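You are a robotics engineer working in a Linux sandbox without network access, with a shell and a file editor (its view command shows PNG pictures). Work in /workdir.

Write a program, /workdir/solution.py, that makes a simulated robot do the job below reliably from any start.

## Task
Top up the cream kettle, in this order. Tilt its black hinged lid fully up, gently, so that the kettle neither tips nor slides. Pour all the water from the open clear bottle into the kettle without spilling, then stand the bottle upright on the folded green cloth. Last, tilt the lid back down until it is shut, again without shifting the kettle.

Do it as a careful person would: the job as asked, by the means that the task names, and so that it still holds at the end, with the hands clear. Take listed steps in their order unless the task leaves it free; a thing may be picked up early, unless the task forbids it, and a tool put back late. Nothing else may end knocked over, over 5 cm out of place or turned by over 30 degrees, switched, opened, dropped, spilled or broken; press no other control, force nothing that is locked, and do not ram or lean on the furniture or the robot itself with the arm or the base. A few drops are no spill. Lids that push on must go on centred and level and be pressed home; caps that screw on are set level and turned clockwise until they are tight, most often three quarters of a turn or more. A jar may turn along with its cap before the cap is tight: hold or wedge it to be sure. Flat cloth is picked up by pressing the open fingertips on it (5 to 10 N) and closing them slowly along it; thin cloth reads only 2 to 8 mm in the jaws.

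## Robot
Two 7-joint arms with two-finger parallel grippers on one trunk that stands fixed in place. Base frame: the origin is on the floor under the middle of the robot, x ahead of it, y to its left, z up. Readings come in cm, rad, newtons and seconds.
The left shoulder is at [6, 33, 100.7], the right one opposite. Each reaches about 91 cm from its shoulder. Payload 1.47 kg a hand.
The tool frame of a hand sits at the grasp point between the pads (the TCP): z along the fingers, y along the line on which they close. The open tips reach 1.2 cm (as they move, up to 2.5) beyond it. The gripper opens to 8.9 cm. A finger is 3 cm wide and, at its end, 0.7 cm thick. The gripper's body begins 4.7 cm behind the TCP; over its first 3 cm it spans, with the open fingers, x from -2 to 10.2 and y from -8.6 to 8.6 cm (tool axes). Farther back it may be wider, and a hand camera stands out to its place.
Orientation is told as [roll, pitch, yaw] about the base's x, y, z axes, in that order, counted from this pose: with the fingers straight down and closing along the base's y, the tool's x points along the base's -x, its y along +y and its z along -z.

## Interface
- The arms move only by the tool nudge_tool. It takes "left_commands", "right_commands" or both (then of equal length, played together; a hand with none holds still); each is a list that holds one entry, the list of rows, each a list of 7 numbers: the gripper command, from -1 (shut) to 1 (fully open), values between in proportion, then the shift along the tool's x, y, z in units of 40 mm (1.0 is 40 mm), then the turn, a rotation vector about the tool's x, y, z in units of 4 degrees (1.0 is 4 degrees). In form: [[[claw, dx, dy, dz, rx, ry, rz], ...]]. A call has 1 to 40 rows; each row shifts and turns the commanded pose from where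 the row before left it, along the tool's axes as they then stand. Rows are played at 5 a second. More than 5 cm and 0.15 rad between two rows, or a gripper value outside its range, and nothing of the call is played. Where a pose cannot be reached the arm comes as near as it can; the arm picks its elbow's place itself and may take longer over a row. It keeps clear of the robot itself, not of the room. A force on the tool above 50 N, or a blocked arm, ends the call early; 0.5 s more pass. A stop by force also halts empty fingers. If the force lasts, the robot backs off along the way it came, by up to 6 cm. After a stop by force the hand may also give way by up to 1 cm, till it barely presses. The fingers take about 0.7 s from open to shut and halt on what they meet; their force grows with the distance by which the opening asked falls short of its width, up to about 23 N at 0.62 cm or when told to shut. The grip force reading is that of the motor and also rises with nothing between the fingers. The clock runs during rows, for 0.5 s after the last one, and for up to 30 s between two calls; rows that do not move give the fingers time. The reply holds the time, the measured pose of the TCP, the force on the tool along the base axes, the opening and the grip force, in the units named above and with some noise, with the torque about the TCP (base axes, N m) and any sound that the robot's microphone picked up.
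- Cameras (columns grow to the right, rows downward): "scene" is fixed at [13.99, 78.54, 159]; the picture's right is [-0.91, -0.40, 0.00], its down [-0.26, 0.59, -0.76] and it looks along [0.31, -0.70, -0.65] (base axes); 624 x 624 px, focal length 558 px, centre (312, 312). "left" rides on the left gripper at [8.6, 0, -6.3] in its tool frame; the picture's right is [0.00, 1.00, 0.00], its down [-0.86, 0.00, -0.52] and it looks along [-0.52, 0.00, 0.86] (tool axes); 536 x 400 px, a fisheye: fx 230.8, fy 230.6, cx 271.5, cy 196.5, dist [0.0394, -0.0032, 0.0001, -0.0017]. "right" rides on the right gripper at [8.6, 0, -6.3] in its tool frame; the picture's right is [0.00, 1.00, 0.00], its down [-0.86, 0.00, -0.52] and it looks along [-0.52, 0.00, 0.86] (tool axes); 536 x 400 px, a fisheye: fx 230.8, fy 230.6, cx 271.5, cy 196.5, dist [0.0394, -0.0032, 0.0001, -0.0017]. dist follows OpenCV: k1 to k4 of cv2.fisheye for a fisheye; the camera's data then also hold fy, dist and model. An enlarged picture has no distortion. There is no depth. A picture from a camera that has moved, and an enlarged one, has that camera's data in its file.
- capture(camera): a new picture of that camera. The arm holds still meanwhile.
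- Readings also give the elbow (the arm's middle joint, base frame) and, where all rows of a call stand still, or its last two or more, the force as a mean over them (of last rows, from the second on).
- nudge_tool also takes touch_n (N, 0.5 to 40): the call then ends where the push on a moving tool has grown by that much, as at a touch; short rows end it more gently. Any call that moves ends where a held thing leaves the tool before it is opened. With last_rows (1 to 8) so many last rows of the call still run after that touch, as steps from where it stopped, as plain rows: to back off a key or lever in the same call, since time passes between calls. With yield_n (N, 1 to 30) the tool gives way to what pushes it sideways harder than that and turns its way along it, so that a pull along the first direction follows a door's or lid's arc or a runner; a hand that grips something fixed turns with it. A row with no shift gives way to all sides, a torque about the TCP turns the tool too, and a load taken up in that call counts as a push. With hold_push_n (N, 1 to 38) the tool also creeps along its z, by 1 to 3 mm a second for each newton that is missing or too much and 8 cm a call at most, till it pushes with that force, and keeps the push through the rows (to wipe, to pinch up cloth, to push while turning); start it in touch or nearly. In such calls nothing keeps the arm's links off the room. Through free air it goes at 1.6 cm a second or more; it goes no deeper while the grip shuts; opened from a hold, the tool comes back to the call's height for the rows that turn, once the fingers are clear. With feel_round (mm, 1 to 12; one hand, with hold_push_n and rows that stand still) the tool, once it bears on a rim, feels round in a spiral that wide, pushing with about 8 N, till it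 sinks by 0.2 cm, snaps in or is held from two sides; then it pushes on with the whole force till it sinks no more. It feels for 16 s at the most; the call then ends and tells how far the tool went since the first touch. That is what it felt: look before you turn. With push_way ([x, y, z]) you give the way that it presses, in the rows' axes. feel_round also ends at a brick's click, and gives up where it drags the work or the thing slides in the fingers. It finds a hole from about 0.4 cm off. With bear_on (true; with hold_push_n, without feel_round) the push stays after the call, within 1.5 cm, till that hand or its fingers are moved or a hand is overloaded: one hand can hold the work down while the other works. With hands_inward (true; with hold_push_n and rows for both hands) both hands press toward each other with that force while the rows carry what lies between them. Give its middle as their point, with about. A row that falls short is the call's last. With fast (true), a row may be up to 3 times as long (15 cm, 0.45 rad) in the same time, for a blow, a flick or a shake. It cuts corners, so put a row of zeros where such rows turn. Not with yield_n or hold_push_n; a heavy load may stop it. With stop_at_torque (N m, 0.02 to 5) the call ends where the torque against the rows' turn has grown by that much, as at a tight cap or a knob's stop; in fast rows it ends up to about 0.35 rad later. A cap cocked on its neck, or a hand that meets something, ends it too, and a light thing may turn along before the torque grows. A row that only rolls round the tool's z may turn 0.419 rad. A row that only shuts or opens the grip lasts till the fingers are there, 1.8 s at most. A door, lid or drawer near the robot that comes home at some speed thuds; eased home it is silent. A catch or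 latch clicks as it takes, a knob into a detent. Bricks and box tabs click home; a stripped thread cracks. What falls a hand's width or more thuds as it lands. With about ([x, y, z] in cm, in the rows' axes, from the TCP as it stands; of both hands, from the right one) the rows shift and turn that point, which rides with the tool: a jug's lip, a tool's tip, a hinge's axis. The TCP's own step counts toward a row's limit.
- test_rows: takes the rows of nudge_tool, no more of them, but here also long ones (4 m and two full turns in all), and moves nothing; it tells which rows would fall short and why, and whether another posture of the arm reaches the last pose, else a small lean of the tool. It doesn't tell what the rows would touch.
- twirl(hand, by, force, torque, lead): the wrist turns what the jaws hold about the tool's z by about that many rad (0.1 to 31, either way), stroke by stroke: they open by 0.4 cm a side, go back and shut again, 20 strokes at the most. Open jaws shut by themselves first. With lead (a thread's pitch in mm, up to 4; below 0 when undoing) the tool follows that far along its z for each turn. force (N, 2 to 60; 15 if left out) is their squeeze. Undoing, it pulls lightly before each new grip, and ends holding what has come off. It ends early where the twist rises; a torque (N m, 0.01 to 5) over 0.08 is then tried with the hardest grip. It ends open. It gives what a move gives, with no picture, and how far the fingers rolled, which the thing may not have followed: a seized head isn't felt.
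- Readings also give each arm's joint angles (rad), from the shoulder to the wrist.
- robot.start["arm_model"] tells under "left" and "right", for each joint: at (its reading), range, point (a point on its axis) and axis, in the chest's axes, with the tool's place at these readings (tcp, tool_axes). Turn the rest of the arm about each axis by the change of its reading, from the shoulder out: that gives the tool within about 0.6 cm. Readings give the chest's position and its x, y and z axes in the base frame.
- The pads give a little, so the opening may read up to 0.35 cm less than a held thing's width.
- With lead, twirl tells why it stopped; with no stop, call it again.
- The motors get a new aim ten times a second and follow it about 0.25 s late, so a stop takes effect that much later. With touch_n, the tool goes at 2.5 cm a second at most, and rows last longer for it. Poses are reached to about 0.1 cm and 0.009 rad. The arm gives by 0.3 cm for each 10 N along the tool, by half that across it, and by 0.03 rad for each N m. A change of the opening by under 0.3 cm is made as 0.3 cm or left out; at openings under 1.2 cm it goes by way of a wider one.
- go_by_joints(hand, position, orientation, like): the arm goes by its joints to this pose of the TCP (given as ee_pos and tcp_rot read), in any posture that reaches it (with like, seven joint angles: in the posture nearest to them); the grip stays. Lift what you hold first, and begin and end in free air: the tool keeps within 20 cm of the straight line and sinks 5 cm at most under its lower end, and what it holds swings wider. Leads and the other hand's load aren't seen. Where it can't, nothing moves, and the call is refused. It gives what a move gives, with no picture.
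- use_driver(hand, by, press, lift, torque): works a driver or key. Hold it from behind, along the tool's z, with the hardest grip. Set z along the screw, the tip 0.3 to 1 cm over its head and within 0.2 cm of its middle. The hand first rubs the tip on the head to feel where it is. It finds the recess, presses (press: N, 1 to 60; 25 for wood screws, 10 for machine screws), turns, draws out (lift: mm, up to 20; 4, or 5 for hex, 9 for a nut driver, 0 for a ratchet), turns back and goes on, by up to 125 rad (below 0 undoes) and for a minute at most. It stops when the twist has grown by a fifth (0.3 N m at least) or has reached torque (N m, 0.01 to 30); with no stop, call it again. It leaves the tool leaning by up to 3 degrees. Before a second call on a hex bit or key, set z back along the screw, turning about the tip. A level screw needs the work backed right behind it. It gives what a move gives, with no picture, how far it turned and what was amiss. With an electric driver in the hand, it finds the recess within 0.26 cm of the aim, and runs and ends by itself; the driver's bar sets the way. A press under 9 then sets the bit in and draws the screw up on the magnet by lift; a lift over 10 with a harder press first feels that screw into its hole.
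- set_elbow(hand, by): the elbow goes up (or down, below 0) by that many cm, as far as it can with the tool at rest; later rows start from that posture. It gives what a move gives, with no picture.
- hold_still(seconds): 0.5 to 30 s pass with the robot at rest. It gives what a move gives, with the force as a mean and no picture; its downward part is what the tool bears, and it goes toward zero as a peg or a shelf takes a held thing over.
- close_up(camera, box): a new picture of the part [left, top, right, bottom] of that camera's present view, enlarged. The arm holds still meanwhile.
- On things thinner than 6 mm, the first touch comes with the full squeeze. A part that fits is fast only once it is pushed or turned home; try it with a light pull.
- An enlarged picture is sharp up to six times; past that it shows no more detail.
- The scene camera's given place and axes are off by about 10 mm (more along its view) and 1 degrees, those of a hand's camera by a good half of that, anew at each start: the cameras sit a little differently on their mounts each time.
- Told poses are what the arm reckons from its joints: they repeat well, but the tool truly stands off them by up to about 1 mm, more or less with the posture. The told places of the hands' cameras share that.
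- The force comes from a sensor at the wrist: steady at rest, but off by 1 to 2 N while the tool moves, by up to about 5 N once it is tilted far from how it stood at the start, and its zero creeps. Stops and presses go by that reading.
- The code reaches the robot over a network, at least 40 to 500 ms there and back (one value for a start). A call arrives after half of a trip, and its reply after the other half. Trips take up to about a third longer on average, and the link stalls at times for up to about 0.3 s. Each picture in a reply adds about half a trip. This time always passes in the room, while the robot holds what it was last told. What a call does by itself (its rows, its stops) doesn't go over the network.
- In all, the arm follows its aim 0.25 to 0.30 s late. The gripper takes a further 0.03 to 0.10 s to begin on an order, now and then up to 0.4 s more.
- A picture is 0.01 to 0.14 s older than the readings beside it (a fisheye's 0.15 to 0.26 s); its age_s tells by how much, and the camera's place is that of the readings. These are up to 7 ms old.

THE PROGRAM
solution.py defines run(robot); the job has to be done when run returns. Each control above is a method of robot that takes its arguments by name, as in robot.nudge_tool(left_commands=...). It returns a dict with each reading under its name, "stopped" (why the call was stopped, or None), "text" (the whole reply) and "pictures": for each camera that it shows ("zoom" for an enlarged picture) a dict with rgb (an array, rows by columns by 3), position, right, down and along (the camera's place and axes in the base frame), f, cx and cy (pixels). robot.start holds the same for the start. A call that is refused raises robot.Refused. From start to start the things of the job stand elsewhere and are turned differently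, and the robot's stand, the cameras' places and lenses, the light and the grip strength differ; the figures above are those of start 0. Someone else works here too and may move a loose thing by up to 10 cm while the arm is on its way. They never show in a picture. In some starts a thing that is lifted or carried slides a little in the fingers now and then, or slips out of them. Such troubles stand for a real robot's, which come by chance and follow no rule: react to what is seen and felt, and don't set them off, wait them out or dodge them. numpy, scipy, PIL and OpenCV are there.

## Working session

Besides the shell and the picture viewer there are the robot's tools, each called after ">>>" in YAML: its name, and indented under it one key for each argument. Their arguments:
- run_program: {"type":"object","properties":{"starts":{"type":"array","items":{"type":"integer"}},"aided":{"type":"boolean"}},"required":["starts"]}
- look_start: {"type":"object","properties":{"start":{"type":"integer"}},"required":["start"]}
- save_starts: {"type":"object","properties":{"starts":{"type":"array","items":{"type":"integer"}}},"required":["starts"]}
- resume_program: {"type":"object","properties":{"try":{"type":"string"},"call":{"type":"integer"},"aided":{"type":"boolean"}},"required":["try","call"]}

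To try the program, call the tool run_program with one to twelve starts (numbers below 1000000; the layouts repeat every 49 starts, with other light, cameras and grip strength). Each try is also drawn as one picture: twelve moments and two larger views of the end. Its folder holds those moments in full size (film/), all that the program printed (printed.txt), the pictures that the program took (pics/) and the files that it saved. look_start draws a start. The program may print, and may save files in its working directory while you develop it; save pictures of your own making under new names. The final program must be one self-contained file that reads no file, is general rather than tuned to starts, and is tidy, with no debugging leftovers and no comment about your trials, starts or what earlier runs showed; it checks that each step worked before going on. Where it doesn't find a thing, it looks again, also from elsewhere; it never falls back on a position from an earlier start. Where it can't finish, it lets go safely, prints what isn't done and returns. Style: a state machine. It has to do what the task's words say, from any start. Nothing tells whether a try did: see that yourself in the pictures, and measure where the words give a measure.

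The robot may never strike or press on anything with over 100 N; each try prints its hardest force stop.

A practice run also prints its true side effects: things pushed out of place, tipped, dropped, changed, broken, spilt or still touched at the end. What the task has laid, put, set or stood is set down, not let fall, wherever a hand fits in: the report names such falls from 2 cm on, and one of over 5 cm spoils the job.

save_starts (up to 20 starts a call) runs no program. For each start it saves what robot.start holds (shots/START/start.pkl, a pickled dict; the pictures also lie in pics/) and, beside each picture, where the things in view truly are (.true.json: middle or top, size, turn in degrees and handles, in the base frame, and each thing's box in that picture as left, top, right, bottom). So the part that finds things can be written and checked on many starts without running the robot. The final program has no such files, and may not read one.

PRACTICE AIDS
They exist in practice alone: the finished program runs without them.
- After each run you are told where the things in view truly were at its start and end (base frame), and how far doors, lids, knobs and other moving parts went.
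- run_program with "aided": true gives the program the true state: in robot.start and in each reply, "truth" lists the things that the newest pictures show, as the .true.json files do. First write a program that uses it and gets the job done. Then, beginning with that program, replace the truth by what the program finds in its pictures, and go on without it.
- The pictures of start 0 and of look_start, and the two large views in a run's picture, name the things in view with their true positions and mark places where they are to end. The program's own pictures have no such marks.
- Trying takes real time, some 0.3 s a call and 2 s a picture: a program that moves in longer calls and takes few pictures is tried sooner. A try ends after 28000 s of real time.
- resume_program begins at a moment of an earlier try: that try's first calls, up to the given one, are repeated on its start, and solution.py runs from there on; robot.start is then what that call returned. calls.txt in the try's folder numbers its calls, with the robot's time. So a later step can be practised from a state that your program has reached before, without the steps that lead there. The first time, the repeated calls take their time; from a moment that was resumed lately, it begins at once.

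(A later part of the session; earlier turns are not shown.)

```bash
cd /workdir; ls; cat build.sh; wc -l parts/*; cat parts/a_geometry.py parts/b_plans.py
```

```text
__pycache__
aided.py
build.sh
data.py
dev.py
exp.py
lib0.py
mon.txt
mont.py
o0.txt
o1.txt
parts
picio.py
pics
queue.txt
runs
shots
show.py
sol.py
solution.py
start0
t.py
t2.py
t3.py
t4.py
tab.py
tcal.py
tcal2.py
tk.py
tk2.py
tshape.py
tv.py
view
#!/bin/bash
cd /workdir; cat parts/[a-z]_*.py > sol.py
  309 parts/a_geometry.py
  262 parts/b_plans.py
  154 parts/c_body.py
  119 parts/d_views.py
   74 parts/e_mounts.py
  156 parts/f_kettle.py
  152 parts/g_things.py
  339 parts/z_job.py
 1565 total
from collections import Counter
from dataclasses import dataclass, field, replace
from enum import Enum
from functools import cached_property
from itertools import combinations, product

import cv2
import numpy as np
from scipy import ndimage
from scipy.optimize import least_squares
from scipy.spatial.transform import Rotation

# ------------------------------------------------------------------------------------------------
# Sizes (cm, rad, N)
# ------------------------------------------------------------------------------------------------

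HANDS = ("left", "right")
BENCH = 76.0
BENCH_FRONT = 37.0
AIRWAY = 108.5
UP = np.array([0.0, 0.0, 1.0])
TOOL_DOWN = np.diag([-1.0, 1.0, -1.0])
JAW_SPAN = 8.9
ROWS_IN_A_CALL = 25
NATURAL = np.array([0.0, 0.3, 0.0, 1.5, 0.0, 0.8, 0.0])

# The kettle's frame sits on its axis at the height of the hinge; x points to the handle, y along the hinge.
HINGE_HEIGHT = 19.87
HINGE = np.array([6.22, 0.0, 0.0])
KNOB = np.array([-1.22, 0.0, 2.36])
KNOB_RADIUS = 1.25
LID_RADIUS = 6.0
LID_CHORD = -4.25
LID_OPEN = np.radians(82.0)
LID_IS_UP = np.radians(78.0)
LID_IS_SHUT = np.radians(5.0)

BOTTLE_HEIGHT = 21.3
BOTTLE_RADIUS = 3.2
MOUTH_RADIUS = 1.1
RING_HEIGHT = 19.45
RING_RADIUS = 1.5
BOTTLE_BALLS = np.array([(2.5, 3.7), (6.0, 3.5), (9.5, 3.5), (12.5, 3.3), (15.5, 2.3), (18.2, 1.7), (20.2, 1.7)])
CLOTH_THICKNESS = 2.0
CLOTH_SIDE = 16.4

# Balls round the right arm when it points straight up: link, place from the shoulder, radius.
ARM_BALLS = np.array([
    (0, 0, 0, -14, 6.5), (0, 0, 0, 0, 6), (1, 0, 8, 0, 6), (1, 0, 8, 9, 6), (1, 0, 0, 14, 6), (2, 0, 0, 22, 6),
    (2, 5.3, 0, 29.3, 6), (3, 5.3, -9, 29.3, 5.5), (3, -1, -9, 37, 5.5), (3, -2.5, 0, 39, 5.5), (3, -2.5, 0, 46, 5),
    (4, -2.5, -4, 53, 5), (4, -2.5, -7, 58, 4), (4, -2.5, -6, 63.5, 4.5), (5, -2.5, 2, 63.5, 4.8),
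    (5, -10.1, 0, 63.5, 4.8), (5, -10.1, 0, 69, 4.5)])
UPPER_ARM, WRIST = slice(0, 10), slice(12, 17)
FINGER_BALLS = 8


# ------------------------------------------------------------------------------------------------
# Geometry; every function takes stacks of its arguments as well
# ------------------------------------------------------------------------------------------------

def norm(v):
    return np.sqrt(np.sum(np.square(v), axis=-1))


def unit(v):
    return v / np.maximum(norm(v), 1e-12)[..., None]


def wrap(angle):
    return (angle + np.pi) % (2 * np.pi) - np.pi


def heading(angle):
    return np.stack([np.cos(angle), np.sin(angle), np.zeros_like(angle)], -1)


def bearing(v):
    return np.arctan2(v[..., 1], v[..., 0])


def cross_matrix(v):
    return np.cross(np.eye(3), np.asarray(v, float)[..., None, :])


def turn(axis, angle):
    k, angle = cross_matrix(axis), np.asarray(angle, float)[..., None, None]
    return np.eye(3) + np.sin(angle) * k + (1 - np.cos(angle)) * (k @ k)


def turn_by(vector):
    return turn(unit(vector), norm(vector))


def turn_vector(rot):
    v = np.stack([rot[..., 2, 1] - rot[..., 1, 2], rot[..., 0, 2] - rot[..., 2, 0], rot[..., 1, 0] - rot[..., 0, 1]], -1)
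    return unit(v) * np.arctan2(norm(v), np.trace(rot, axis1=-2, axis2=-1) - 1)[..., None]


def pose(rot=np.eye(3), place=(0.0, 0.0, 0.0)):
    place = np.asarray(place, float)
    out = np.zeros(np.broadcast_shapes(rot.shape[:-2], place.shape[:-1]) + (4, 4))
    out[..., :3, :3], out[..., :3, 3], out[..., 3, 3] = rot, place, 1.0
    return out


def rot_of(p):
    return p[..., :3, :3]


def place_of(p):
    return p[..., :3, 3]


def transposed(rot):
    return np.swapaxes(rot, -1, -2)


def rotated(rot, v):
    return (rot @ np.asarray(v, float)[..., None])[..., 0]


def carried(p, point):
    return rotated(rot_of(p), point) + place_of(p)


def inverse(p):
    back = transposed(rot_of(p))
    return pose(back, -rotated(back, place_of(p)))


def shifted(p, by):
    return pose(rot_of(p), place_of(p) + by)


def distance(a, b):
    """How far apart two poses are, a turn counted by what it moves at 10 cm."""
    return norm(place_of(a) - place_of(b)) + 10 * norm(turn_vector(rot_of(inverse(a) @ b)))


def blend(a, b, share):
    swing = turn_vector(rot_of(b) @ transposed(rot_of(a)))
    return pose(turn_by(swing * share) @ rot_of(a), place_of(a) + (place_of(b) - place_of(a)) * share)


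def between(a, b, steps):
    """The poses that lead straight from a to b in so many steps, b included."""
    return [blend(a, b, share) for share in np.arange(1, steps + 1) / steps]


def hand_balls(opening):
    """Balls round the gripper in the tool frame; the first FINGER_BALLS of them are the fingers."""
    half = opening / 2
    tip = np.interp(opening, [2.4, 6.4, 8.9], [2.45, 1.95, 1.2])
    knee, back = np.interp(opening, [2.4, 8.9], [5.1, 7.4]), np.interp(opening, [2.4, 8.9], [-4.9, -7.2])
    pairs = [(0.7, half + 0.5, tip - 0.8, 1.05), (-0.7, half + 0.5, tip - 0.8, 1.05), (0, half + 0.6, tip - 2.8, 1.6),
             (0, half + 1.0, tip - 5.0, 1.6), (0, knee, back, 1.6), (0, 2.6, -7.6, 3.1), (0, 1.2, -12, 4.0)]
    single = [(0, 0, -16, 4.4), (-4.3, 0, -11, 2.6), (6, 0, -11, 1.4), (9.5, 0, -8.5, 2.0)]
    return np.array([(x, side * y, z, r) for x, y, z, r in pairs for side in (1, -1)] + single)


class Arm:
    """Kinematics of one arm, from the robot's own description of it."""

    def __init__(self, hand, start):
        model, chest = start["arm_model"][hand], np.array(start["chest position"])
        self.hand = hand
        self.side = 1.0 if hand == "left" else -1.0
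        self.at = np.array(model["at"])
        self.low, self.high = np.array(model["range"]).T
        self.points = np.array(model["point"]) + chest
        self.axes = unit(np.array(model["axis"]))
        self.tool = pose(Rotation.from_matrix(np.array(model["tool_axes"]).T).as_matrix(), model["tcp"] + chest)
        self.shoulder = self.points[0]
        k = cross_matrix(self.axes)
        self.sines = pose(k, -rotated(k, self.points)) - pose(np.zeros((3, 3)))
        self.cosines = self.sines @ self.sines
        self.ball_links = ARM_BALLS[:, 0].astype(int)
        upright = self.links(np.zeros(7))[self.ball_links]
        self.ball_places = carried(inverse(upright), self.shoulder + ARM_BALLS[:, 1:4] * [1, -self.side, 1])

    def links(self, q):
        angle = (q - self.at)[..., None, None]
        out = np.eye(4) + np.sin(angle) * self.sines + (1 - np.cos(angle)) * self.cosines
        for i in range(1, 7):
            out[..., i, :, :] = out[..., i - 1, :, :] @ out[..., i, :, :]
        return out

    def tool_pose(self, q):
        return self.links(q)[..., 6, :, :] @ self.tool

    def solve(self, q, goal, rounds):
        """Least joint motion from q toward the goal, as the robot does it; gives the joints and the miss in cm."""
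        lever = 30.0
        for left in range(rounds, -1, -1):
            links = self.links(q)
            tool = links[..., 6, :, :] @ self.tool
            error = np.concatenate([(place_of(goal) - place_of(tool)) / lever,
                                    turn_vector(rot_of(goal) @ transposed(rot_of(tool)))], -1)
            miss = norm(error)
            if left == 0 or np.all(miss < 2e-4):
                return q, miss * lever
            axes = rotated(rot_of(links), self.axes)
            jac = np.concatenate([np.cross(axes, place_of(tool)[..., None, :] - carried(links, self.points)) / lever,
                                  axes], -1)
            error *= np.minimum(1, 0.6 / np.maximum(miss, 1e-9))[..., None]
            damping = (2e-4 + 0.03 * np.minimum(miss, 0.6) ** 2)[..., None, None] * np.eye(6)
            step = (jac @ np.linalg.solve(transposed(jac) @ jac + damping, error[..., None]))[..., 0]
            q = np.clip(q + step, self.low, self.high)

    def seeds(self, count, rng):
        """Varied postures, elbow up and facing the bench, from which to solve for poses."""
        q = rng.normal(NATURAL, [0.4, 0.3, 0.7, 0.3, 1.2, 0.8, 1.5], (count, 7))
        return np.clip(q, self.low + 0.2, self.high - 0.2)

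    def balls(self, q, opening):
        """Middles and radii of the balls round the arm and round the hand, and the tool's pose."""
        links, hand = self.links(q), hand_balls(opening)
        tool = links[..., 6, :, :] @ self.tool
        return ((carried(links[..., self.ball_links, :, :], self.ball_places), ARM_BALLS[:, 4]),
                (carried(tool[..., None, :, :], hand[:, :3]), hand[:, 3]), tool)


def lid_swing(angle):
    """The lid's pose in the kettle's frame."""
    rot = turn([0.0, 1.0, 0.0], angle)
    return pose(rot, HINGE - rotated(rot, HINGE))


def outside(*overhangs):
    """Distance from a block, given how far the point is beyond each pair of its faces."""
    over = np.stack(overhangs, -1)
    return norm(np.maximum(over, 0)) + np.minimum(over.max(-1), 0)


def ball_gap(a, b):
    return (norm(a[0][..., :, None, :] - b[0][..., None, :, :]) - a[1][:, None] - b[1]).min((-1, -2))


def lowest(balls):
    """The height of the lowest ball among those that reach out over the bench."""
    points, radii = balls
    return (points[..., 2] - radii + 3.0 * np.maximum(BENCH_FRONT - points[..., 0] - radii, 0)).min(-1)


@dataclass
class Scene:
    """What is known of the bench: the kettle's pose, the lid's angle, the bottle's foot, the cloth's top."""
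    kettle: np.ndarray = None
    lid: float = 0.0
    bottle: np.ndarray = None
    cloth: np.ndarray = None
    idle_arm: tuple = None

    def body_gap(self, points):
        p = carried(inverse(self.kettle), points)
        x, y, z = p[..., 0], p[..., 1], p[..., 2]
        body = outside(np.hypot(x, y) - np.clip(6.1 - 0.095 * z, 6.1, 7.8), z + 0.25)
        spout = outside(np.hypot(x + 6.0, y) - 1.9, np.abs(z + 1.6) - 1.4)
        handle = outside(np.abs(x - 10.0) - 4.2, np.abs(y) - 1.3, z + 0.4)
        switch = norm(p - [5.5, -9.5, -17.5]) - 3.0
        return np.minimum.reduce([body, spout, handle, switch])

    def lid_gap(self, points, angle):
        p = carried(inverse(self.kettle @ lid_swing(angle)), points)
        plate = outside(np.maximum(np.hypot(p[..., 0], p[..., 1]) - LID_RADIUS, LID_CHORD - p[..., 0]),
                        np.abs(p[..., 2] - 0.35) - 0.65)
        return np.minimum(plate, norm(p - KNOB) - 1.5)

    def bottle_gap(self, points):
        p = points - self.bottle
        radius = np.interp(p[..., 2], [12.8, 17.0], [BOTTLE_RADIUS, 1.6])
        return outside(norm(p[..., :2]) - radius, p[..., 2] - BOTTLE_HEIGHT)

    def gap(self, balls, lid=None):
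        """Each ball's distance from the kettle, its lid and the standing bottle."""
        points, radii = balls
        gaps = [np.full(points.shape[:-1], 99.0)]
        if self.kettle is not None:
            gaps += [self.body_gap(points), self.lid_gap(points, self.lid if lid is None else lid)]
        if self.bottle is not None:
            gaps.append(self.bottle_gap(points))
        return np.minimum.reduce(gaps) - radii


def slack(arm, q, scene, opening, lid=None, held=None, at_knob=False, floor=BENCH + 2.5):
    """How comfortable postures are: below 0 they may not be used, 1 is all that can be wished for.

    held is the bottle's pose in the tool frame; floor is the height that hand and forearm keep above."""
    limb, hand, tool = arm.balls(q, opening)
    hand_gap = scene.gap(hand, lid)
    if at_knob:
        hand_gap = hand_gap[..., FINGER_BALLS:]
    upper, wrist = [(limb[0][..., part, :], limb[1][part]) for part in (UPPER_ARM, WRIST)]
    mast = (np.array([(0.0, 0.0, z) for z in range(80, 170, 10)]), np.full(9, 7.0))
    outer = (np.concatenate([limb[0][..., 6:, :], hand[0][..., 8:, :]], -2), np.concatenate([limb[1][6:], hand[1][8:]]))
    slacks = [
        (np.minimum(q - arm.low, arm.high - q).min(-1) - 0.08) / 0.3,
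        (q[..., 1] + 1.0) / 0.3, (q[..., 3] - 0.6) / 0.35, (2.85 - q[..., 3]) / 0.3, (2.65 - q[..., 5]) / 0.3,
        (hand_gap.min(-1) - 0.8) / 2.0,
        (scene.gap(limb, lid).min(-1) - 2.0) / 4.0,
        (lowest(hand) - floor) / 2.0, (lowest(limb) - floor) / 3.0,
        (ball_gap(hand, upper) - 4.0) / 5.0, (ball_gap(wrist, upper) - 1.0) / 3.0, (ball_gap(outer, mast) - 3.0) / 5.0]
    if scene.idle_arm is not None:
        slacks.append((ball_gap(outer, scene.idle_arm) - 5.0) / 6.0)
    if held is not None:
        axis = np.outer(BOTTLE_BALLS[:, 0], UP)
        bottle = (carried((tool @ held)[..., None, :, :], axis), BOTTLE_BALLS[:, 1])
        slacks += [(scene.gap(bottle, lid).min(-1) - 0.8) / 1.5, (ball_gap(bottle, limb) - 2.0) / 4.0]
    return np.minimum(np.minimum.reduce(slacks), 1.0)


# ------------------------------------------------------------------------------------------------
# Planning: a way is a dict of the free choices in a move, with the postures that belong to them
# ------------------------------------------------------------------------------------------------

class Ways:
    """Many ways to do one thing, rehearsed side by side; each is scored by its tightest moment."""

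    def __init__(self, arm, values):
        self.arm, self.values = arm, values

    def __getitem__(self, name):
        return self.values[name]

    def __setitem__(self, name, value):
        self.values[name] = value

    def keep(self, which):
        self.values = {name: value[which] for name, value in self.values.items()}

    def begin(self, goals):
        self["q"], miss = self.arm.solve(self["first"], goals, 14)
        self["first"], self["score"] = self["q"], np.ones(len(miss))
        self.keep(miss < 0.1)

    def follow(self, goals, scene, opening, **situation):
        """Goes through the goals, each a stack with one pose for each way, and drops the hopeless ways."""
        for goal in goals if len(self["q"]) else []:
            before = self.arm.tool_pose(self["q"])
            stride = norm(place_of(goal) - place_of(before)) / 25 + norm(turn_vector(rot_of(inverse(before) @ goal)))
            q, miss = self.arm.solve(self["q"], goal, 4)
            haste = np.abs(q - self["q"]).max(-1) / (stride + 0.03)
            self["q"] = q
            self["score"] = np.minimum.reduce([self["score"], 1.2 - 10 * miss, (5.0 - haste) / 2.5,
                                               slack(self.arm, q, scene, opening, **situation)])
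        self.keep(self["score"] > -1.5)


def search(arm, spans, rehearse, rng, count, rounds, near=None):
    """Breeds ways whose values lie within spans and gives the best, or None.

    rehearse(ways) begins and follows them and gives the liking for each; near is a posture to stay close to."""
    ways = Ways(arm, {name: rng.uniform(*span, count) for name, span in spans.items()})
    ways["first"] = arm.seeds(count, rng)
    if near is not None:
        ways["first"][::2] = near + rng.normal(0, 0.3, ways["first"][::2].shape)
    for age in range(rounds):
        if age:
            ways.keep(np.repeat(np.arange(len(ways["q"])), 8))
            change = 0.1 * 0.75 ** age * (np.arange(len(ways["q"])) % 8 > 0)
            for name, (low, high) in spans.items():
                ways[name] = np.clip(ways[name] + rng.normal(0, change * min(high - low, 2.5)), low, high)
            ways["first"] = ways["first"] + rng.normal(0, 2.5, ways["first"].shape) * change[:, None]
        liking = rehearse(ways)
        strain = norm(ways["first"][:, 2:] - NATURAL[2:]) if near is None else 2 * norm(ways["first"] - near)
        ways["merit"] = ways["score"] + liking - 0.05 * strain
        ways.keep(np.argsort(-ways["merit"] - 10 * (ways["score"] >= 0))[:30])
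        if not len(ways["q"]):
            return None
    return dict({name: value[0] for name, value in ways.values.items()}, hand=arm.hand) if ways["score"][0] >= 0 else None


def best_of(ways, enough=0.75):
    """The first way that is comfortable enough, else the best of them all, else None."""
    best = None
    for way in filter(None, ways):
        if way["score"] >= enough and (best is None or way["merit"] > best["merit"]):
            return way
        best = max(way, best or way, key=lambda w: w["merit"])
    return best


def hovering(arm, tool):
    """The pose above this one, a little nearer to the shoulder, at which the hand is up in the airway."""
    balls = hand_balls(JAW_SPAN)
    low = (carried(tool[..., None, :, :], balls[:, :3])[..., 2] - balls[:, 3]).min(-1)
    rise = np.maximum(AIRWAY + 2.5 - low, 1.0)
    return shifted(tool, rise[..., None] * (UP - 0.15 * heading(bearing(place_of(tool) - arm.shoulder))))


def plan_posture(arm, goal, scene, rng, near=None):
    """A way whose first posture has the empty hand at goal, up in the airway."""
    def rehearse(ways):
        ways.begin(goal)
        ways.follow([goal], scene, JAW_SPAN, floor=AIRWAY)
        return 0.0

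    return search(arm, {}, rehearse, rng, 150, 2, near)


def righted(tool, held):
    """The tool's nearest pose at which the held bottle is upright."""
    axis = (tool @ held)[..., :3, 2]
    return pose(turn(unit(np.cross(axis, UP)), np.arccos(np.clip(axis[..., 2], -1, 1))) @ rot_of(tool), place_of(tool))


def plan_route(arm, start, goal, scene, rng, held=None):
    """Postures that lead through the airway from start to goal, with a held bottle kept upright; or None."""
    def ease_of(q):
        return slack(arm, q, scene, JAW_SPAN, held=held, floor=AIRWAY if held is None else AIRWAY - 6.0)

    ends = [min(0.0, ease_of(q)) - 0.1 for q in (start, goal)]
    allowed = np.interp(np.arange(1, 25), [0, 5, 19, 24], [ends[0], 0.0, 0.0, ends[1]])[:, None]
    farthest = max(60.0, *(place_of(arm.tool_pose(q))[0] + 3.0 for q in (start, goal)))
    steps = np.linspace(0, 1, 9)[1:, None, None]
    for count, spread in ((1, 0.0), (60, 0.15), (150, 0.3), (300, 0.6), (400, 1.0)):
        stray = (rng.normal([0, -0.6, 0, 0, 0, 0, 0], 1, (count, 7)) + rng.normal(0, 0.5, (2, count, 7))) * spread
        vias = np.clip(start + (goal - start) * np.array([1 / 3, 2 / 3])[:, None, None] + stray, arm.low, arm.high)
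        stops = [np.tile(start, (count, 1)), *vias, np.tile(goal, (count, 1))]
        path = np.concatenate([a + (b - a) * steps for a, b in zip(stops, stops[1:])])
        miss = np.zeros(path.shape[:2])
        if held is not None:
            path[:-1], miss[:-1] = arm.solve(path[:-1], righted(arm.tool_pose(path[:-1]), held), 6)
        hops = norm(np.diff(path, axis=0, prepend=stops[0][None]))
        ease = (ease_of(path) - allowed).min(0)
        usable = (ease >= 0) & (miss.max(0) < 1) & (hops.max(0) < 0.5)
        usable &= place_of(arm.tool_pose(path))[..., 0].max(0) <= farthest
        if usable.any():
            return path[:, np.argmax(np.where(usable, np.minimum(ease, 0.5) - 0.2 * hops.sum(0), -np.inf))]
    return None


# ------------------------------------------------------------------------------------------------
# Planning the lid's swing
# ------------------------------------------------------------------------------------------------

KNOB_JAWS = 5.0
KNOB_APPROACH = 6.0


def knob_pose(kettle, angle, way, back=0.0):
    """The tool's pose when the pads pinch the knob with their corners, which keeps them clear of the lid.

    The way's spin turns the line of the pads away from the hinge's direction and its lean tilts the fingers
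    about that line. Its slip is how far the knob turns between the pads while the lid swings."""
    lean = way["lean"] + way["slip"] * angle / LID_OPEN
    rot = turn(UP, way["spin"]) @ TOOL_DOWN @ turn([0.0, 1.0, 0.0], lean)
    corner = np.clip(2 * way["lean"] + way["slip"], -0.6, 0.6)
    knob_in_tool = np.multiply.outer(corner, [-1.0, 0.0, 0.0]) + [0.0, 0.0, 1.65 + back]
    return kettle @ lid_swing(angle) @ pose(rot, KNOB - rotated(rot, knob_in_tool))


def plan_lid(arm, scene, rng, slip):
    """A way to carry the knob between the shut and the open lid, with so much slip at the most."""
    def rehearse(ways):
        def at(angle, back=0.0):
            return knob_pose(scene.kettle, angle, ways, back)

        def leave(angle, name):
            ways["on knob"] = ways["q"]
            ways.follow([at(angle, KNOB_APPROACH / 2)], scene, KNOB_JAWS, lid=angle, at_knob=True)
            off = at(angle, KNOB_APPROACH)
            ways.follow([off] + between(off, hovering(arm, off), 2), scene, KNOB_JAWS, lid=angle)
            ways[name], ways["q"] = ways["q"], ways["on knob"]

        ways.begin(at(LID_OPEN))
        ways.keep((ways["lean"] > -1.2) & (ways["lean"] + ways["slip"] > -1.2) & (ways["lean"] + ways["slip"] < 1.66))
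        ways.follow([at(LID_OPEN)], scene, KNOB_JAWS, lid=LID_OPEN, at_knob=True)
        leave(LID_OPEN, "open")
        for angle in np.linspace(LID_OPEN, 0, 8)[1:]:
            ways.follow([at(angle)], scene, 2 * KNOB_RADIUS, lid=angle, at_knob=True)
        leave(0.0, "shut")
        return -0.3 * np.abs(ways["slip"]) - 0.15 * np.abs(ways["lean"] - 0.4) - 0.05 * np.abs(np.sin(ways["spin"]))

    return search(arm, {"spin": (-3.5, 3.5), "lean": (-1.2, 1.45), "slip": (-slip, slip)}, rehearse, rng, 2000, 4)


# ------------------------------------------------------------------------------------------------
# Planning with the bottle
# ------------------------------------------------------------------------------------------------

GRIP_JAWS = 6.4
BOTTLE_APPROACH = 9.0
CARRYING_HEIGHT = BENCH + 28.0
# How far the fingers point down (degrees) and how high up they take the bottle, the most liked first.
GRIPS = ((15.0, 9.3), (20.0, 7.5), (5.0, 8.5), (3.0, 7.3), (10.0, 6.5), (25.0, 6.0))
FULL_TILT = np.radians(120.0)
# Tilt in degrees; how far the lip stands short of the kettle's axis; how high it stands over the hinge.
POUR_CURVE = np.array([(0, 11.0, 29.5), (20, 6.5, 22.0), (35, 4.0, 17.0), (45, 3.0, 13.5), (60, 2.5, 9.0), (75, 2.2, 6.0),
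                       (90, 1.8, 4.2), (110, 1.2, 3.6), (130, 0.6, 3.6)])


def bottle_grip(pitch, height):
    """The tool's pose in the bottle's frame: fingers along x and pitched down, the camera on top."""
    level = np.array([[0.0, 0.0, 1.0], [0.0, -1.0, 0.0], [1.0, 0.0, 0.0]])
    return pose(turn([0.0, 1.0, 0.0], np.radians(pitch)) @ level, [-0.6, 0.0, height])


def upright(foot, way, back=0.0):
    """The frame of a bottle that stands at foot, or so far back from it toward the hand."""
    return pose(turn(UP, way["facing"]), foot - back * heading(way["facing"]))


def aloft(foot, way):
    return upright(np.append(foot[:2], CARRYING_HEIGHT), way)


def pouring(kettle, way, tilt):
    """The bottle's frame at this tilt, with its lip on the curve that leads over the kettle's opening.

    The way's veer is the angle between the fingers and the tilt; a wary way keeps the lip farther from the lid."""
    short, high = (np.interp(np.degrees(tilt), POUR_CURVE[:, 0], POUR_CURVE[:, i]) for i in (1, 2))
    toward, wary = heading(way["facing"] + way["veer"]), np.asarray(way["wary"])[..., None]
    tip = turn(np.cross(UP, toward), tilt)
    lip = place_of(kettle) - (short + wary) * toward + (high + 3.0 * wary) * UP - (0.5 + wary) * kettle[:3, 0]
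    return pose(tip @ turn(UP, way["facing"]), lip - rotated(tip, BOTTLE_HEIGHT * UP + MOUTH_RADIUS * toward))


def facings(arm, place, spread):
    middle = bearing(place - arm.shoulder)
    return middle - spread, middle + spread


def plan_stand(arm, foot, grip, scene, rng, near=None):
    """A way to stand the held bottle on foot and leave it there; backward, it is a way to take it."""
    def rehearse(ways):
        ways.begin(aloft(foot, ways) @ grip)
        frames = [aloft(foot, ways)] + between(aloft(foot, ways), upright(foot, ways), 4)
        ways.follow([frame @ grip for frame in frames], replace(scene, bottle=None), GRIP_JAWS, held=inverse(grip))
        ways.follow([upright(foot, ways, back) @ grip for back in (0.0, 4.5)], replace(scene, bottle=None), JAW_SPAN)
        off = upright(foot, ways, BOTTLE_APPROACH) @ grip
        ways.follow([off] + between(off, hovering(arm, off), 4), replace(scene, bottle=foot), JAW_SPAN)
        ways["hover"] = ways["q"]
        return -0.15 * ways["facing"] ** 2

    return search(arm, {"facing": facings(arm, foot, 1.5)}, rehearse, rng, 400, 3, near)


def plan_pour(arm, grip, scene, rng, veers=(-2.0, 2.0), near=None):
    """A way to empty the held bottle into the open kettle."""
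    scene = replace(scene, bottle=None)

    def rehearse(ways):
        ways.begin(pouring(scene.kettle, ways, FULL_TILT) @ grip)
        for tilt in np.linspace(FULL_TILT, 0, 11):
            ways.follow([pouring(scene.kettle, ways, tilt) @ grip], scene, GRIP_JAWS, held=inverse(grip))
        ways["ready"] = ways["q"]
        return -0.15 * np.abs(np.abs(ways["veer"]) - np.pi / 2) - 0.15 * ways["wary"]

    spans = {"facing": facings(arm, place_of(scene.kettle), 2.0), "veer": veers, "wary": (0.0, 1.0)}
    way = search(arm, spans, rehearse, rng, 1200, 5, near)
    return way and dict(way, kettle=scene.kettle)


def plan_take_and_pour(arm, grip, veers, scene, rng):
    """A way to take the bottle that leads on to a way to pour; its "pour" is that one."""
    pour = plan_pour(arm, grip, scene, rng, veers)
    take = pour and plan_stand(arm, scene.bottle, grip, scene, rng, near=pour["ready"])
    if not take or plan_route(arm, take["first"], pour["ready"], replace(scene, bottle=None), rng, inverse(grip)) is None:
        return None
    score = min(take["score"], pour["score"])
    return dict(take, grip=grip, pour=pour, score=score, merit=pour["merit"] - pour["score"] + score)


def plan_shift(arm, grip, scene, rng):
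    """A way to take the bottle that leads on to standing it on the cloth."""
    stand = plan_stand(arm, scene.cloth, grip, scene, rng)
    take = stand and plan_stand(arm, scene.bottle, grip, scene, rng, near=stand["first"])
    if not take or plan_route(arm, take["first"], stand["first"], replace(scene, bottle=None), rng, inverse(grip)) is None:
        return None
    return dict(take, grip=grip, score=min(take["score"], stand["score"]), merit=min(take["merit"], stand["merit"]))
```

```bash
cd /workdir; cat parts/c_body.py parts/d_views.py parts/e_mounts.py
```

```text
# ------------------------------------------------------------------------------------------------
# Moving and feeling
# ------------------------------------------------------------------------------------------------

class Trouble(Exception):
    """A step has not gone as it should."""


def other(hand):
    return HANDS[1 - HANDS.index(hand)]


def paced(start, goals, stride, swing):
    """Evenly timed poses from start through the goals, with a soft start and a soft end."""
    corners = [start, *goals]
    efforts = [max(norm(place_of(b) - place_of(a)) / stride, norm(turn_vector(rot_of(inverse(a) @ b))) / swing, 1e-6)
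               for a, b in zip(corners, corners[1:])]
    marks = np.concatenate([[0.0], np.cumsum(efforts)])
    count = int(np.ceil(marks[-1])) + (3 if marks[-1] > 1 else 0)
    speeds = np.minimum(np.minimum(np.arange(1, count + 1), np.arange(count, 0, -1)), 4.0)
    out = []
    for at in np.interp(np.cumsum(speeds) / speeds.sum() * marks[-1], marks, np.arange(len(marks))):
        leg = min(int(at), len(goals) - 1)
        out.append(blend(corners[leg], corners[leg + 1], at - leg))
    return out


class Body:
    """The two arms, moved by poses instead of rows."""

    def __init__(self, robot):
        self.robot = robot
        self.readings = dict(robot.start)
        self.arms = {hand: Arm(hand, robot.start) for hand in HANDS}
        self.claws = dict.fromkeys(HANDS, 1.0)

    def read(self, hand, name):
        return np.array(self.readings[f"{hand}_{name}"], float)

    def joints(self, hand):
        return self.read(hand, "joint angles")

    def opening(self, hand):
        return float(self.read(hand, "opening"))

    def tool(self, hand):
        return pose(Rotation.from_euler("xyz", self.read(hand, "tcp_rot")).as_matrix() @ TOOL_DOWN,
                    self.read(hand, "ee_pos"))

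    def balls(self, hand):
        limb, palm, _ = self.arms[hand].balls(self.joints(hand), self.opening(hand))
        return np.concatenate([limb[0], palm[0]]), np.concatenate([limb[1], palm[1]])

    def note(self, reply):
        """Keeps the reply's readings; tells whether the call ran to its end."""
        self.readings.update(reply)
        return not reply["stopped"]

    def rest(self, seconds):
        self.note(self.robot.hold_still(seconds=seconds))

    def force(self, hand, seconds=1.5):
        """The mean force on the resting tool."""
        self.rest(seconds)
        return self.read(hand, "mean force")

    def play(self, hand, start, poses, **options):
        """Plays one row for each pose; tells whether nothing stopped them. A call that breaks off is taken up again."""
        breaks = 0
        while poses:
            steps = [inverse(a) @ b for a, b in zip([start, *poses], poses[:ROWS_IN_A_CALL])]
            rows = [[self.claws[hand], *(place_of(step) / 4.0).tolist(), *(np.degrees(turn_vector(rot_of(step))) / 4.0).tolist()]
                    for step in steps]
            try:
                if not self.note(self.robot.nudge_tool(**{f"{hand}_commands": [rows]}, **options)):
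                    return False
                start, poses = poses[len(rows) - 1], poses[len(rows):]
            except self.robot.Refused as refusal:
                breaks += 1
                self.rest(1.0)
                if breaks > 2:
                    raise Trouble(f"the {hand} hand's move was refused: {refusal}") from refusal
                start = self.tool(hand)
                poses = poses[int(np.argmin([distance(start, p) for p in poses[:len(rows)]])):]
        return True

    def glide(self, hand, goals, stride=2.5, swing=0.09, **options):
        """Goes through the goals on straight lines, so many cm and rad in a row."""
        start = self.tool(hand)
        if not self.play(hand, start, paced(start, goals, stride, swing), **options):
            raise Trouble(f"the {hand} hand was stopped: {self.readings['stopped']}")
        if distance(self.tool(hand), goals[-1]) > 1.0:
            raise Trouble(f"the {hand} hand fell short of its aim")

    def jaws(self, hand, opening, rows=1):
        """Sets the jaws, in so many rows; gives the opening they come to."""
        claws = np.linspace(self.claws[hand], 2 * opening / JAW_SPAN - 1, rows + 1)[1:].tolist()
        self.claws[hand] = claws[-1]
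        self.note(self.robot.nudge_tool(**{f"{hand}_commands": [[[claw] + [0.0] * 6 for claw in claws + claws[-1:]]]}))
        return self.opening(hand)

    def hop(self, hand, q):
        """Goes by the joints to a posture; tells whether the robot took the order."""
        tool = self.arms[hand].tool_pose(q)
        angles = Rotation.from_matrix(rot_of(tool) @ TOOL_DOWN).as_euler("xyz")
        try:
            reply = self.robot.go_by_joints(hand=hand, position=place_of(tool).tolist(), orientation=angles.tolist(),
                                            like=q.tolist())
        except self.robot.Refused:
            self.rest(0.5)
            return False
        if not self.note(reply):
            raise Trouble(f"the {hand} arm was stopped: {reply['stopped']}")
        return True

    def follow_route(self, hand, route):
        """Goes along the postures in hops so short that the robot has no other way to choose."""
        at, stride = -1, 0.45
        while at < len(route) - 1:
            ahead = at + 1
            while ahead + 1 < len(route) and np.abs(route[ahead + 1] - self.joints(hand)).max() < stride:
                ahead += 1
            if self.hop(hand, route[ahead]):
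                at = ahead
            elif ahead > at + 1:
                stride /= 2
            else:
                self.glide(hand, [self.arms[hand].tool_pose(route[ahead])])
                at = ahead


GIVE = 0.014


class ForceZero:
    """The force sensor's zero, which shifts as the tool tilts: a weight that isn't there, and an offset in the tool."""

    def __init__(self, body, hand):
        self.body, self.hand, self.samples = body, hand, []

    def terms(self):
        return np.hstack([np.eye(3), rot_of(self.body.tool(self.hand))])

    def sample(self):
        """Notes the force on the free tool."""
        self.samples.append((self.body.force(self.hand), self.terms()))

    def push(self):
        """The force that something put on the tool at the end of the last call."""
        forces, terms = (np.concatenate(part) for part in zip(*self.samples))
        zero = np.linalg.solve(terms.T @ terms + np.diag([0.3, 0.3, 0.003, 0.01, 0.01, 0.003]), terms.T @ forces)
        return self.body.read(self.hand, "contact_force") - self.terms() @ zero


# ------------------------------------------------------------------------------------------------
# Pictures
# ------------------------------------------------------------------------------------------------

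CAMERAS = ("left", "right", "scene")
FISHEYE_REACH = 1.1


def level_grid(near, far, step, height):
    """Points at one height over the whole width of the bench."""
    return np.stack(np.broadcast_arrays(np.arange(near, far, step)[:, None], np.arange(-70.0, 70.0, step), height), -1)


def best_places(scores, grid, count, apart):
    """The grid's points with the highest scores, no two of them near each other."""
    places, scores = [], scores.copy()
    for _ in range(count):
        places.append(grid[np.unravel_index(scores.argmax(), scores.shape)])
        scores[norm(grid - places[-1]) < apart] = -np.inf
    return places


def camera_pose(picture):
    axes = np.column_stack([picture["right"], picture["down"], picture["along"]])
    return pose(Rotation.from_matrix(axes).as_matrix(), picture["position"])


@dataclass
class View:
    """One picture with its camera. The camera sits on a carrier; its mount's error is a pose in the carrier's frame."""
    camera: str
    picture: dict
    carrier: np.ndarray
    arms: tuple
    error: np.ndarray = field(default_factory=pose)

    @property
    def pose(self):
        return self.carrier @ self.error @ inverse(self.carrier) @ camera_pose(self.picture)

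    @property
    def eye(self):
        return place_of(self.pose)

    @cached_property
    def smooth(self):
        return cv2.GaussianBlur(self.picture["rgb"].astype(np.float32), (0, 0), 0.8)

    def project(self, points):
        p, lens = carried(inverse(self.pose), points), self.picture
        radius = np.maximum(norm(p[..., :2]), 1e-9)
        angle = np.arctan2(radius, p[..., 2])
        if "dist" in lens:
            bent = np.minimum(angle, 1.5) * np.polyval([*lens["dist"][::-1], 1.0], np.minimum(angle, 1.5) ** 2)
        else:
            bent = np.tan(np.minimum(angle, 1.5))
        return p[..., :2] * (bent / radius)[..., None] * [lens["f"], lens.get("fy", lens["f"])] + [lens["cx"], lens["cy"]]

    def sample(self, image, points):
        """The values of an image of this view at the points, and which of the points it covers."""
        spots, (height, width) = self.project(points), image.shape[:2]
        covered = np.all((spots > 1) & (spots < [width - 2, height - 2]), -1)
        if "dist" in self.picture:
            covered &= norm(spots - [self.picture["cx"], self.picture["cy"]]) < FISHEYE_REACH * self.picture["f"]
        grid = np.clip(spots, -9, 2000).astype(np.float32).reshape(-1, spots.shape[-2], 2)
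        values = cv2.remap(image, grid, None, cv2.INTER_LINEAR, borderMode=cv2.BORDER_REPLICATE)
        return values.reshape(covered.shape + image.shape[2:]), covered

    def hidden(self, points):
        """Which of the points lie behind the robot's arms."""
        middles, sights = self.arms[0] - self.eye, points - self.eye
        along = unit(sights) @ middles.T
        near = (along > 2.0) & (along < norm(sights)[..., None])
        return (near & (np.sum(middles ** 2, -1) - along ** 2 < self.arms[1] ** 2)).any(-1)


class Cameras:
    """Takes pictures and knows how each camera truly sits on its mount."""

    def __init__(self, body):
        self.body = body
        self.lenses = body.robot.start["pictures"]
        self.errors = dict.fromkeys(CAMERAS, pose())
        self.mounts = {camera: inverse(self.carrier(camera)) @ camera_pose(self.lenses[camera]) for camera in CAMERAS}

    def carrier(self, camera):
        return self.body.tool(camera) if camera in HANDS else camera_pose(self.lenses[camera])

    def view(self, camera, picture):
        arms = tuple(np.concatenate(part) for part in zip(*(self.body.balls(hand) for hand in HANDS)))
        return View(camera, picture, self.carrier(camera), arms, self.errors[camera])

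    def wide(self, camera):
        return self.view(camera, self.body.robot.capture(camera=camera)["pictures"][camera])

    def close(self, camera, middle, radius):
        """A picture that a ball of this radius fills, or None where the camera doesn't face it."""
        placed, lens = self.carrier(camera) @ self.mounts[camera], self.lenses[camera]
        now = dict(lens, position=place_of(placed), right=placed[:3, 0], down=placed[:3, 1], along=placed[:3, 2])
        spot, size = self.view(camera, now).project(middle), np.array(lens["rgb"].shape[1::-1])
        if np.any(spot < 0) or np.any(spot > size):
            return None
        half = max(lens["f"] * np.arctan2(radius, norm(middle - place_of(placed))), size[0] / 12)
        if half > 150:
            return self.wide(camera)
        spot = np.clip(spot, half, size - half)
        box = [int(edge) for edge in (*(spot - half), *(spot + half))]
        return self.view(camera, self.body.robot.close_up(camera=camera, box=box)["pictures"]["zoom"])

    def all_close(self, middle, radius):
        return [view for view in (self.close(camera, middle, radius) for camera in CAMERAS) if view]

    def aimed(self, hand, eye, target, roll=0.0):
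        """The tool's pose at which its camera looks from eye at target."""
        along = unit(target - eye)
        right = unit(np.cross(along, UP + [0.3, 0.0, 0.0]))
        return pose(np.column_stack([right, np.cross(along, right), along]) @ turn(UP, roll), eye) @ inverse(self.mounts[hand])


# ------------------------------------------------------------------------------------------------
# How the cameras sit on their mounts: the stains on the bench must lie alike in all pictures
# ------------------------------------------------------------------------------------------------

MAP_STEP = 0.25
BENCH_MAP = level_grid(42.0, 112.0, MAP_STEP, BENCH)
PATCH = 36
# The usual error of a mount: its shift in cm, then its turn in rad.
MOUNT_DOUBT = np.repeat([[0.45, 0.008], [0.45, 0.008], [1.0, 0.015]], 3, axis=1)


def bench_grain(view):
    """The bench's grain as seen from straight above; not a number off the picture and on white things lying there."""
    colours, covered = view.sample(view.picture["rgb"].astype(np.float32), BENCH_MAP)
    light = np.log(colours.mean(-1) + 10)
    fine, coarse = (cv2.GaussianBlur(light, (0, 0), width) for width in (1.0, 5.0))
    green = cv2.GaussianBlur(np.log((colours[..., 1] + 5) / (colours[..., 0] + 5)), (0, 0), 5.0)
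    if covered.any():
        covered &= (coarse < np.median(coarse[covered]) + 0.33) | (green > np.median(green[covered]) - 0.02)
    return np.where(covered, np.tanh((fine - coarse) / 0.08), np.nan).astype(np.float32)


def peak(values):
    """Where between its neighbours the middle one of three values peaks."""
    return 0.5 * (values[0] - values[2]) / min(values[0] - 2 * values[1] + values[2], -1e-9)


def matches(grain_a, grain_b, reach):
    """Places on the bench as the first picture has them, and as the second has them."""
    found = []
    for i, j in product(*(range(reach, size - PATCH - reach, 24) for size in grain_a.shape)):
        patch = grain_a[i:i + PATCH, j:j + PATCH]
        window = grain_b[i - reach:i + PATCH + reach, j - reach:j + PATCH + reach]
        if np.isnan(patch.sum() + window.sum()):
            continue
        likeness = cv2.matchTemplate(window, patch, cv2.TM_CCOEFF_NORMED)
        a, b = np.unravel_index(likeness.argmax(), likeness.shape)
        if likeness[a, b] > 0.6 and 0 < min(a, b) and max(a, b) < 2 * reach:
            shift = [a - reach + peak(likeness[a - 1:a + 2, b]), b - reach + peak(likeness[a, b - 1:b + 2]), 0.0]
            place = BENCH_MAP[i + PATCH // 2, j + PATCH // 2]
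            found.append((place, place + MAP_STEP * np.array(shift)))
    return np.reshape(found, (-1, 2, 3))


def mount_errors(views):
    """The error of each camera's mount, and how many places on the bench then agree in its pictures."""
    def errors_of(x):
        parts = x.reshape(3, 6) * MOUNT_DOUBT
        return {camera: pose(turn_by(part[3:]), part[:3]) for camera, part in zip(CAMERAS, parts)}

    def placed(x):
        errors = errors_of(x)
        return [replace(view, error=errors[view.camera]) for view in views]

    def misfits(x):
        poses = np.array([view.pose for view in placed(x)])[pairs]
        sights = rotated(rot_of(poses), rays)
        ranges = (BENCH - poses[..., 2, 3]) / sights[..., 2]
        places = place_of(poses) + ranges[..., None] * sights
        return (places[:, 0] - places[:, 1])[:, :2] / (0.0008 * norm(ranges / sights[..., 2]))[:, None]

    x = np.zeros(18)
    for reach, scales in ((18, (8.0, 3.0, 1.5)), (6, (1.5, 1.0)), (3, (1.0,))):
        now = placed(x)
        grains, poses = [bench_grain(view) for view in now], np.array([view.pose for view in now])
        found = {pair: matches(grains[pair[0]], grains[pair[1]], reach) for pair in combinations(range(len(views)), 2)}
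        pairs = np.repeat(list(found), [len(places) for places in found.values()], axis=0)
        rays = unit(carried(inverse(poses[pairs]), np.concatenate(list(found.values()))))
        for scale in scales:
            x = least_squares(lambda x: np.append(misfits(x), x), x, loss="cauchy", f_scale=scale, max_nfev=12).x
    agreeing = Counter(views[i].camera for i in pairs[norm(misfits(x)) < 2.0].ravel())
    return errors_of(x), agreeing
```

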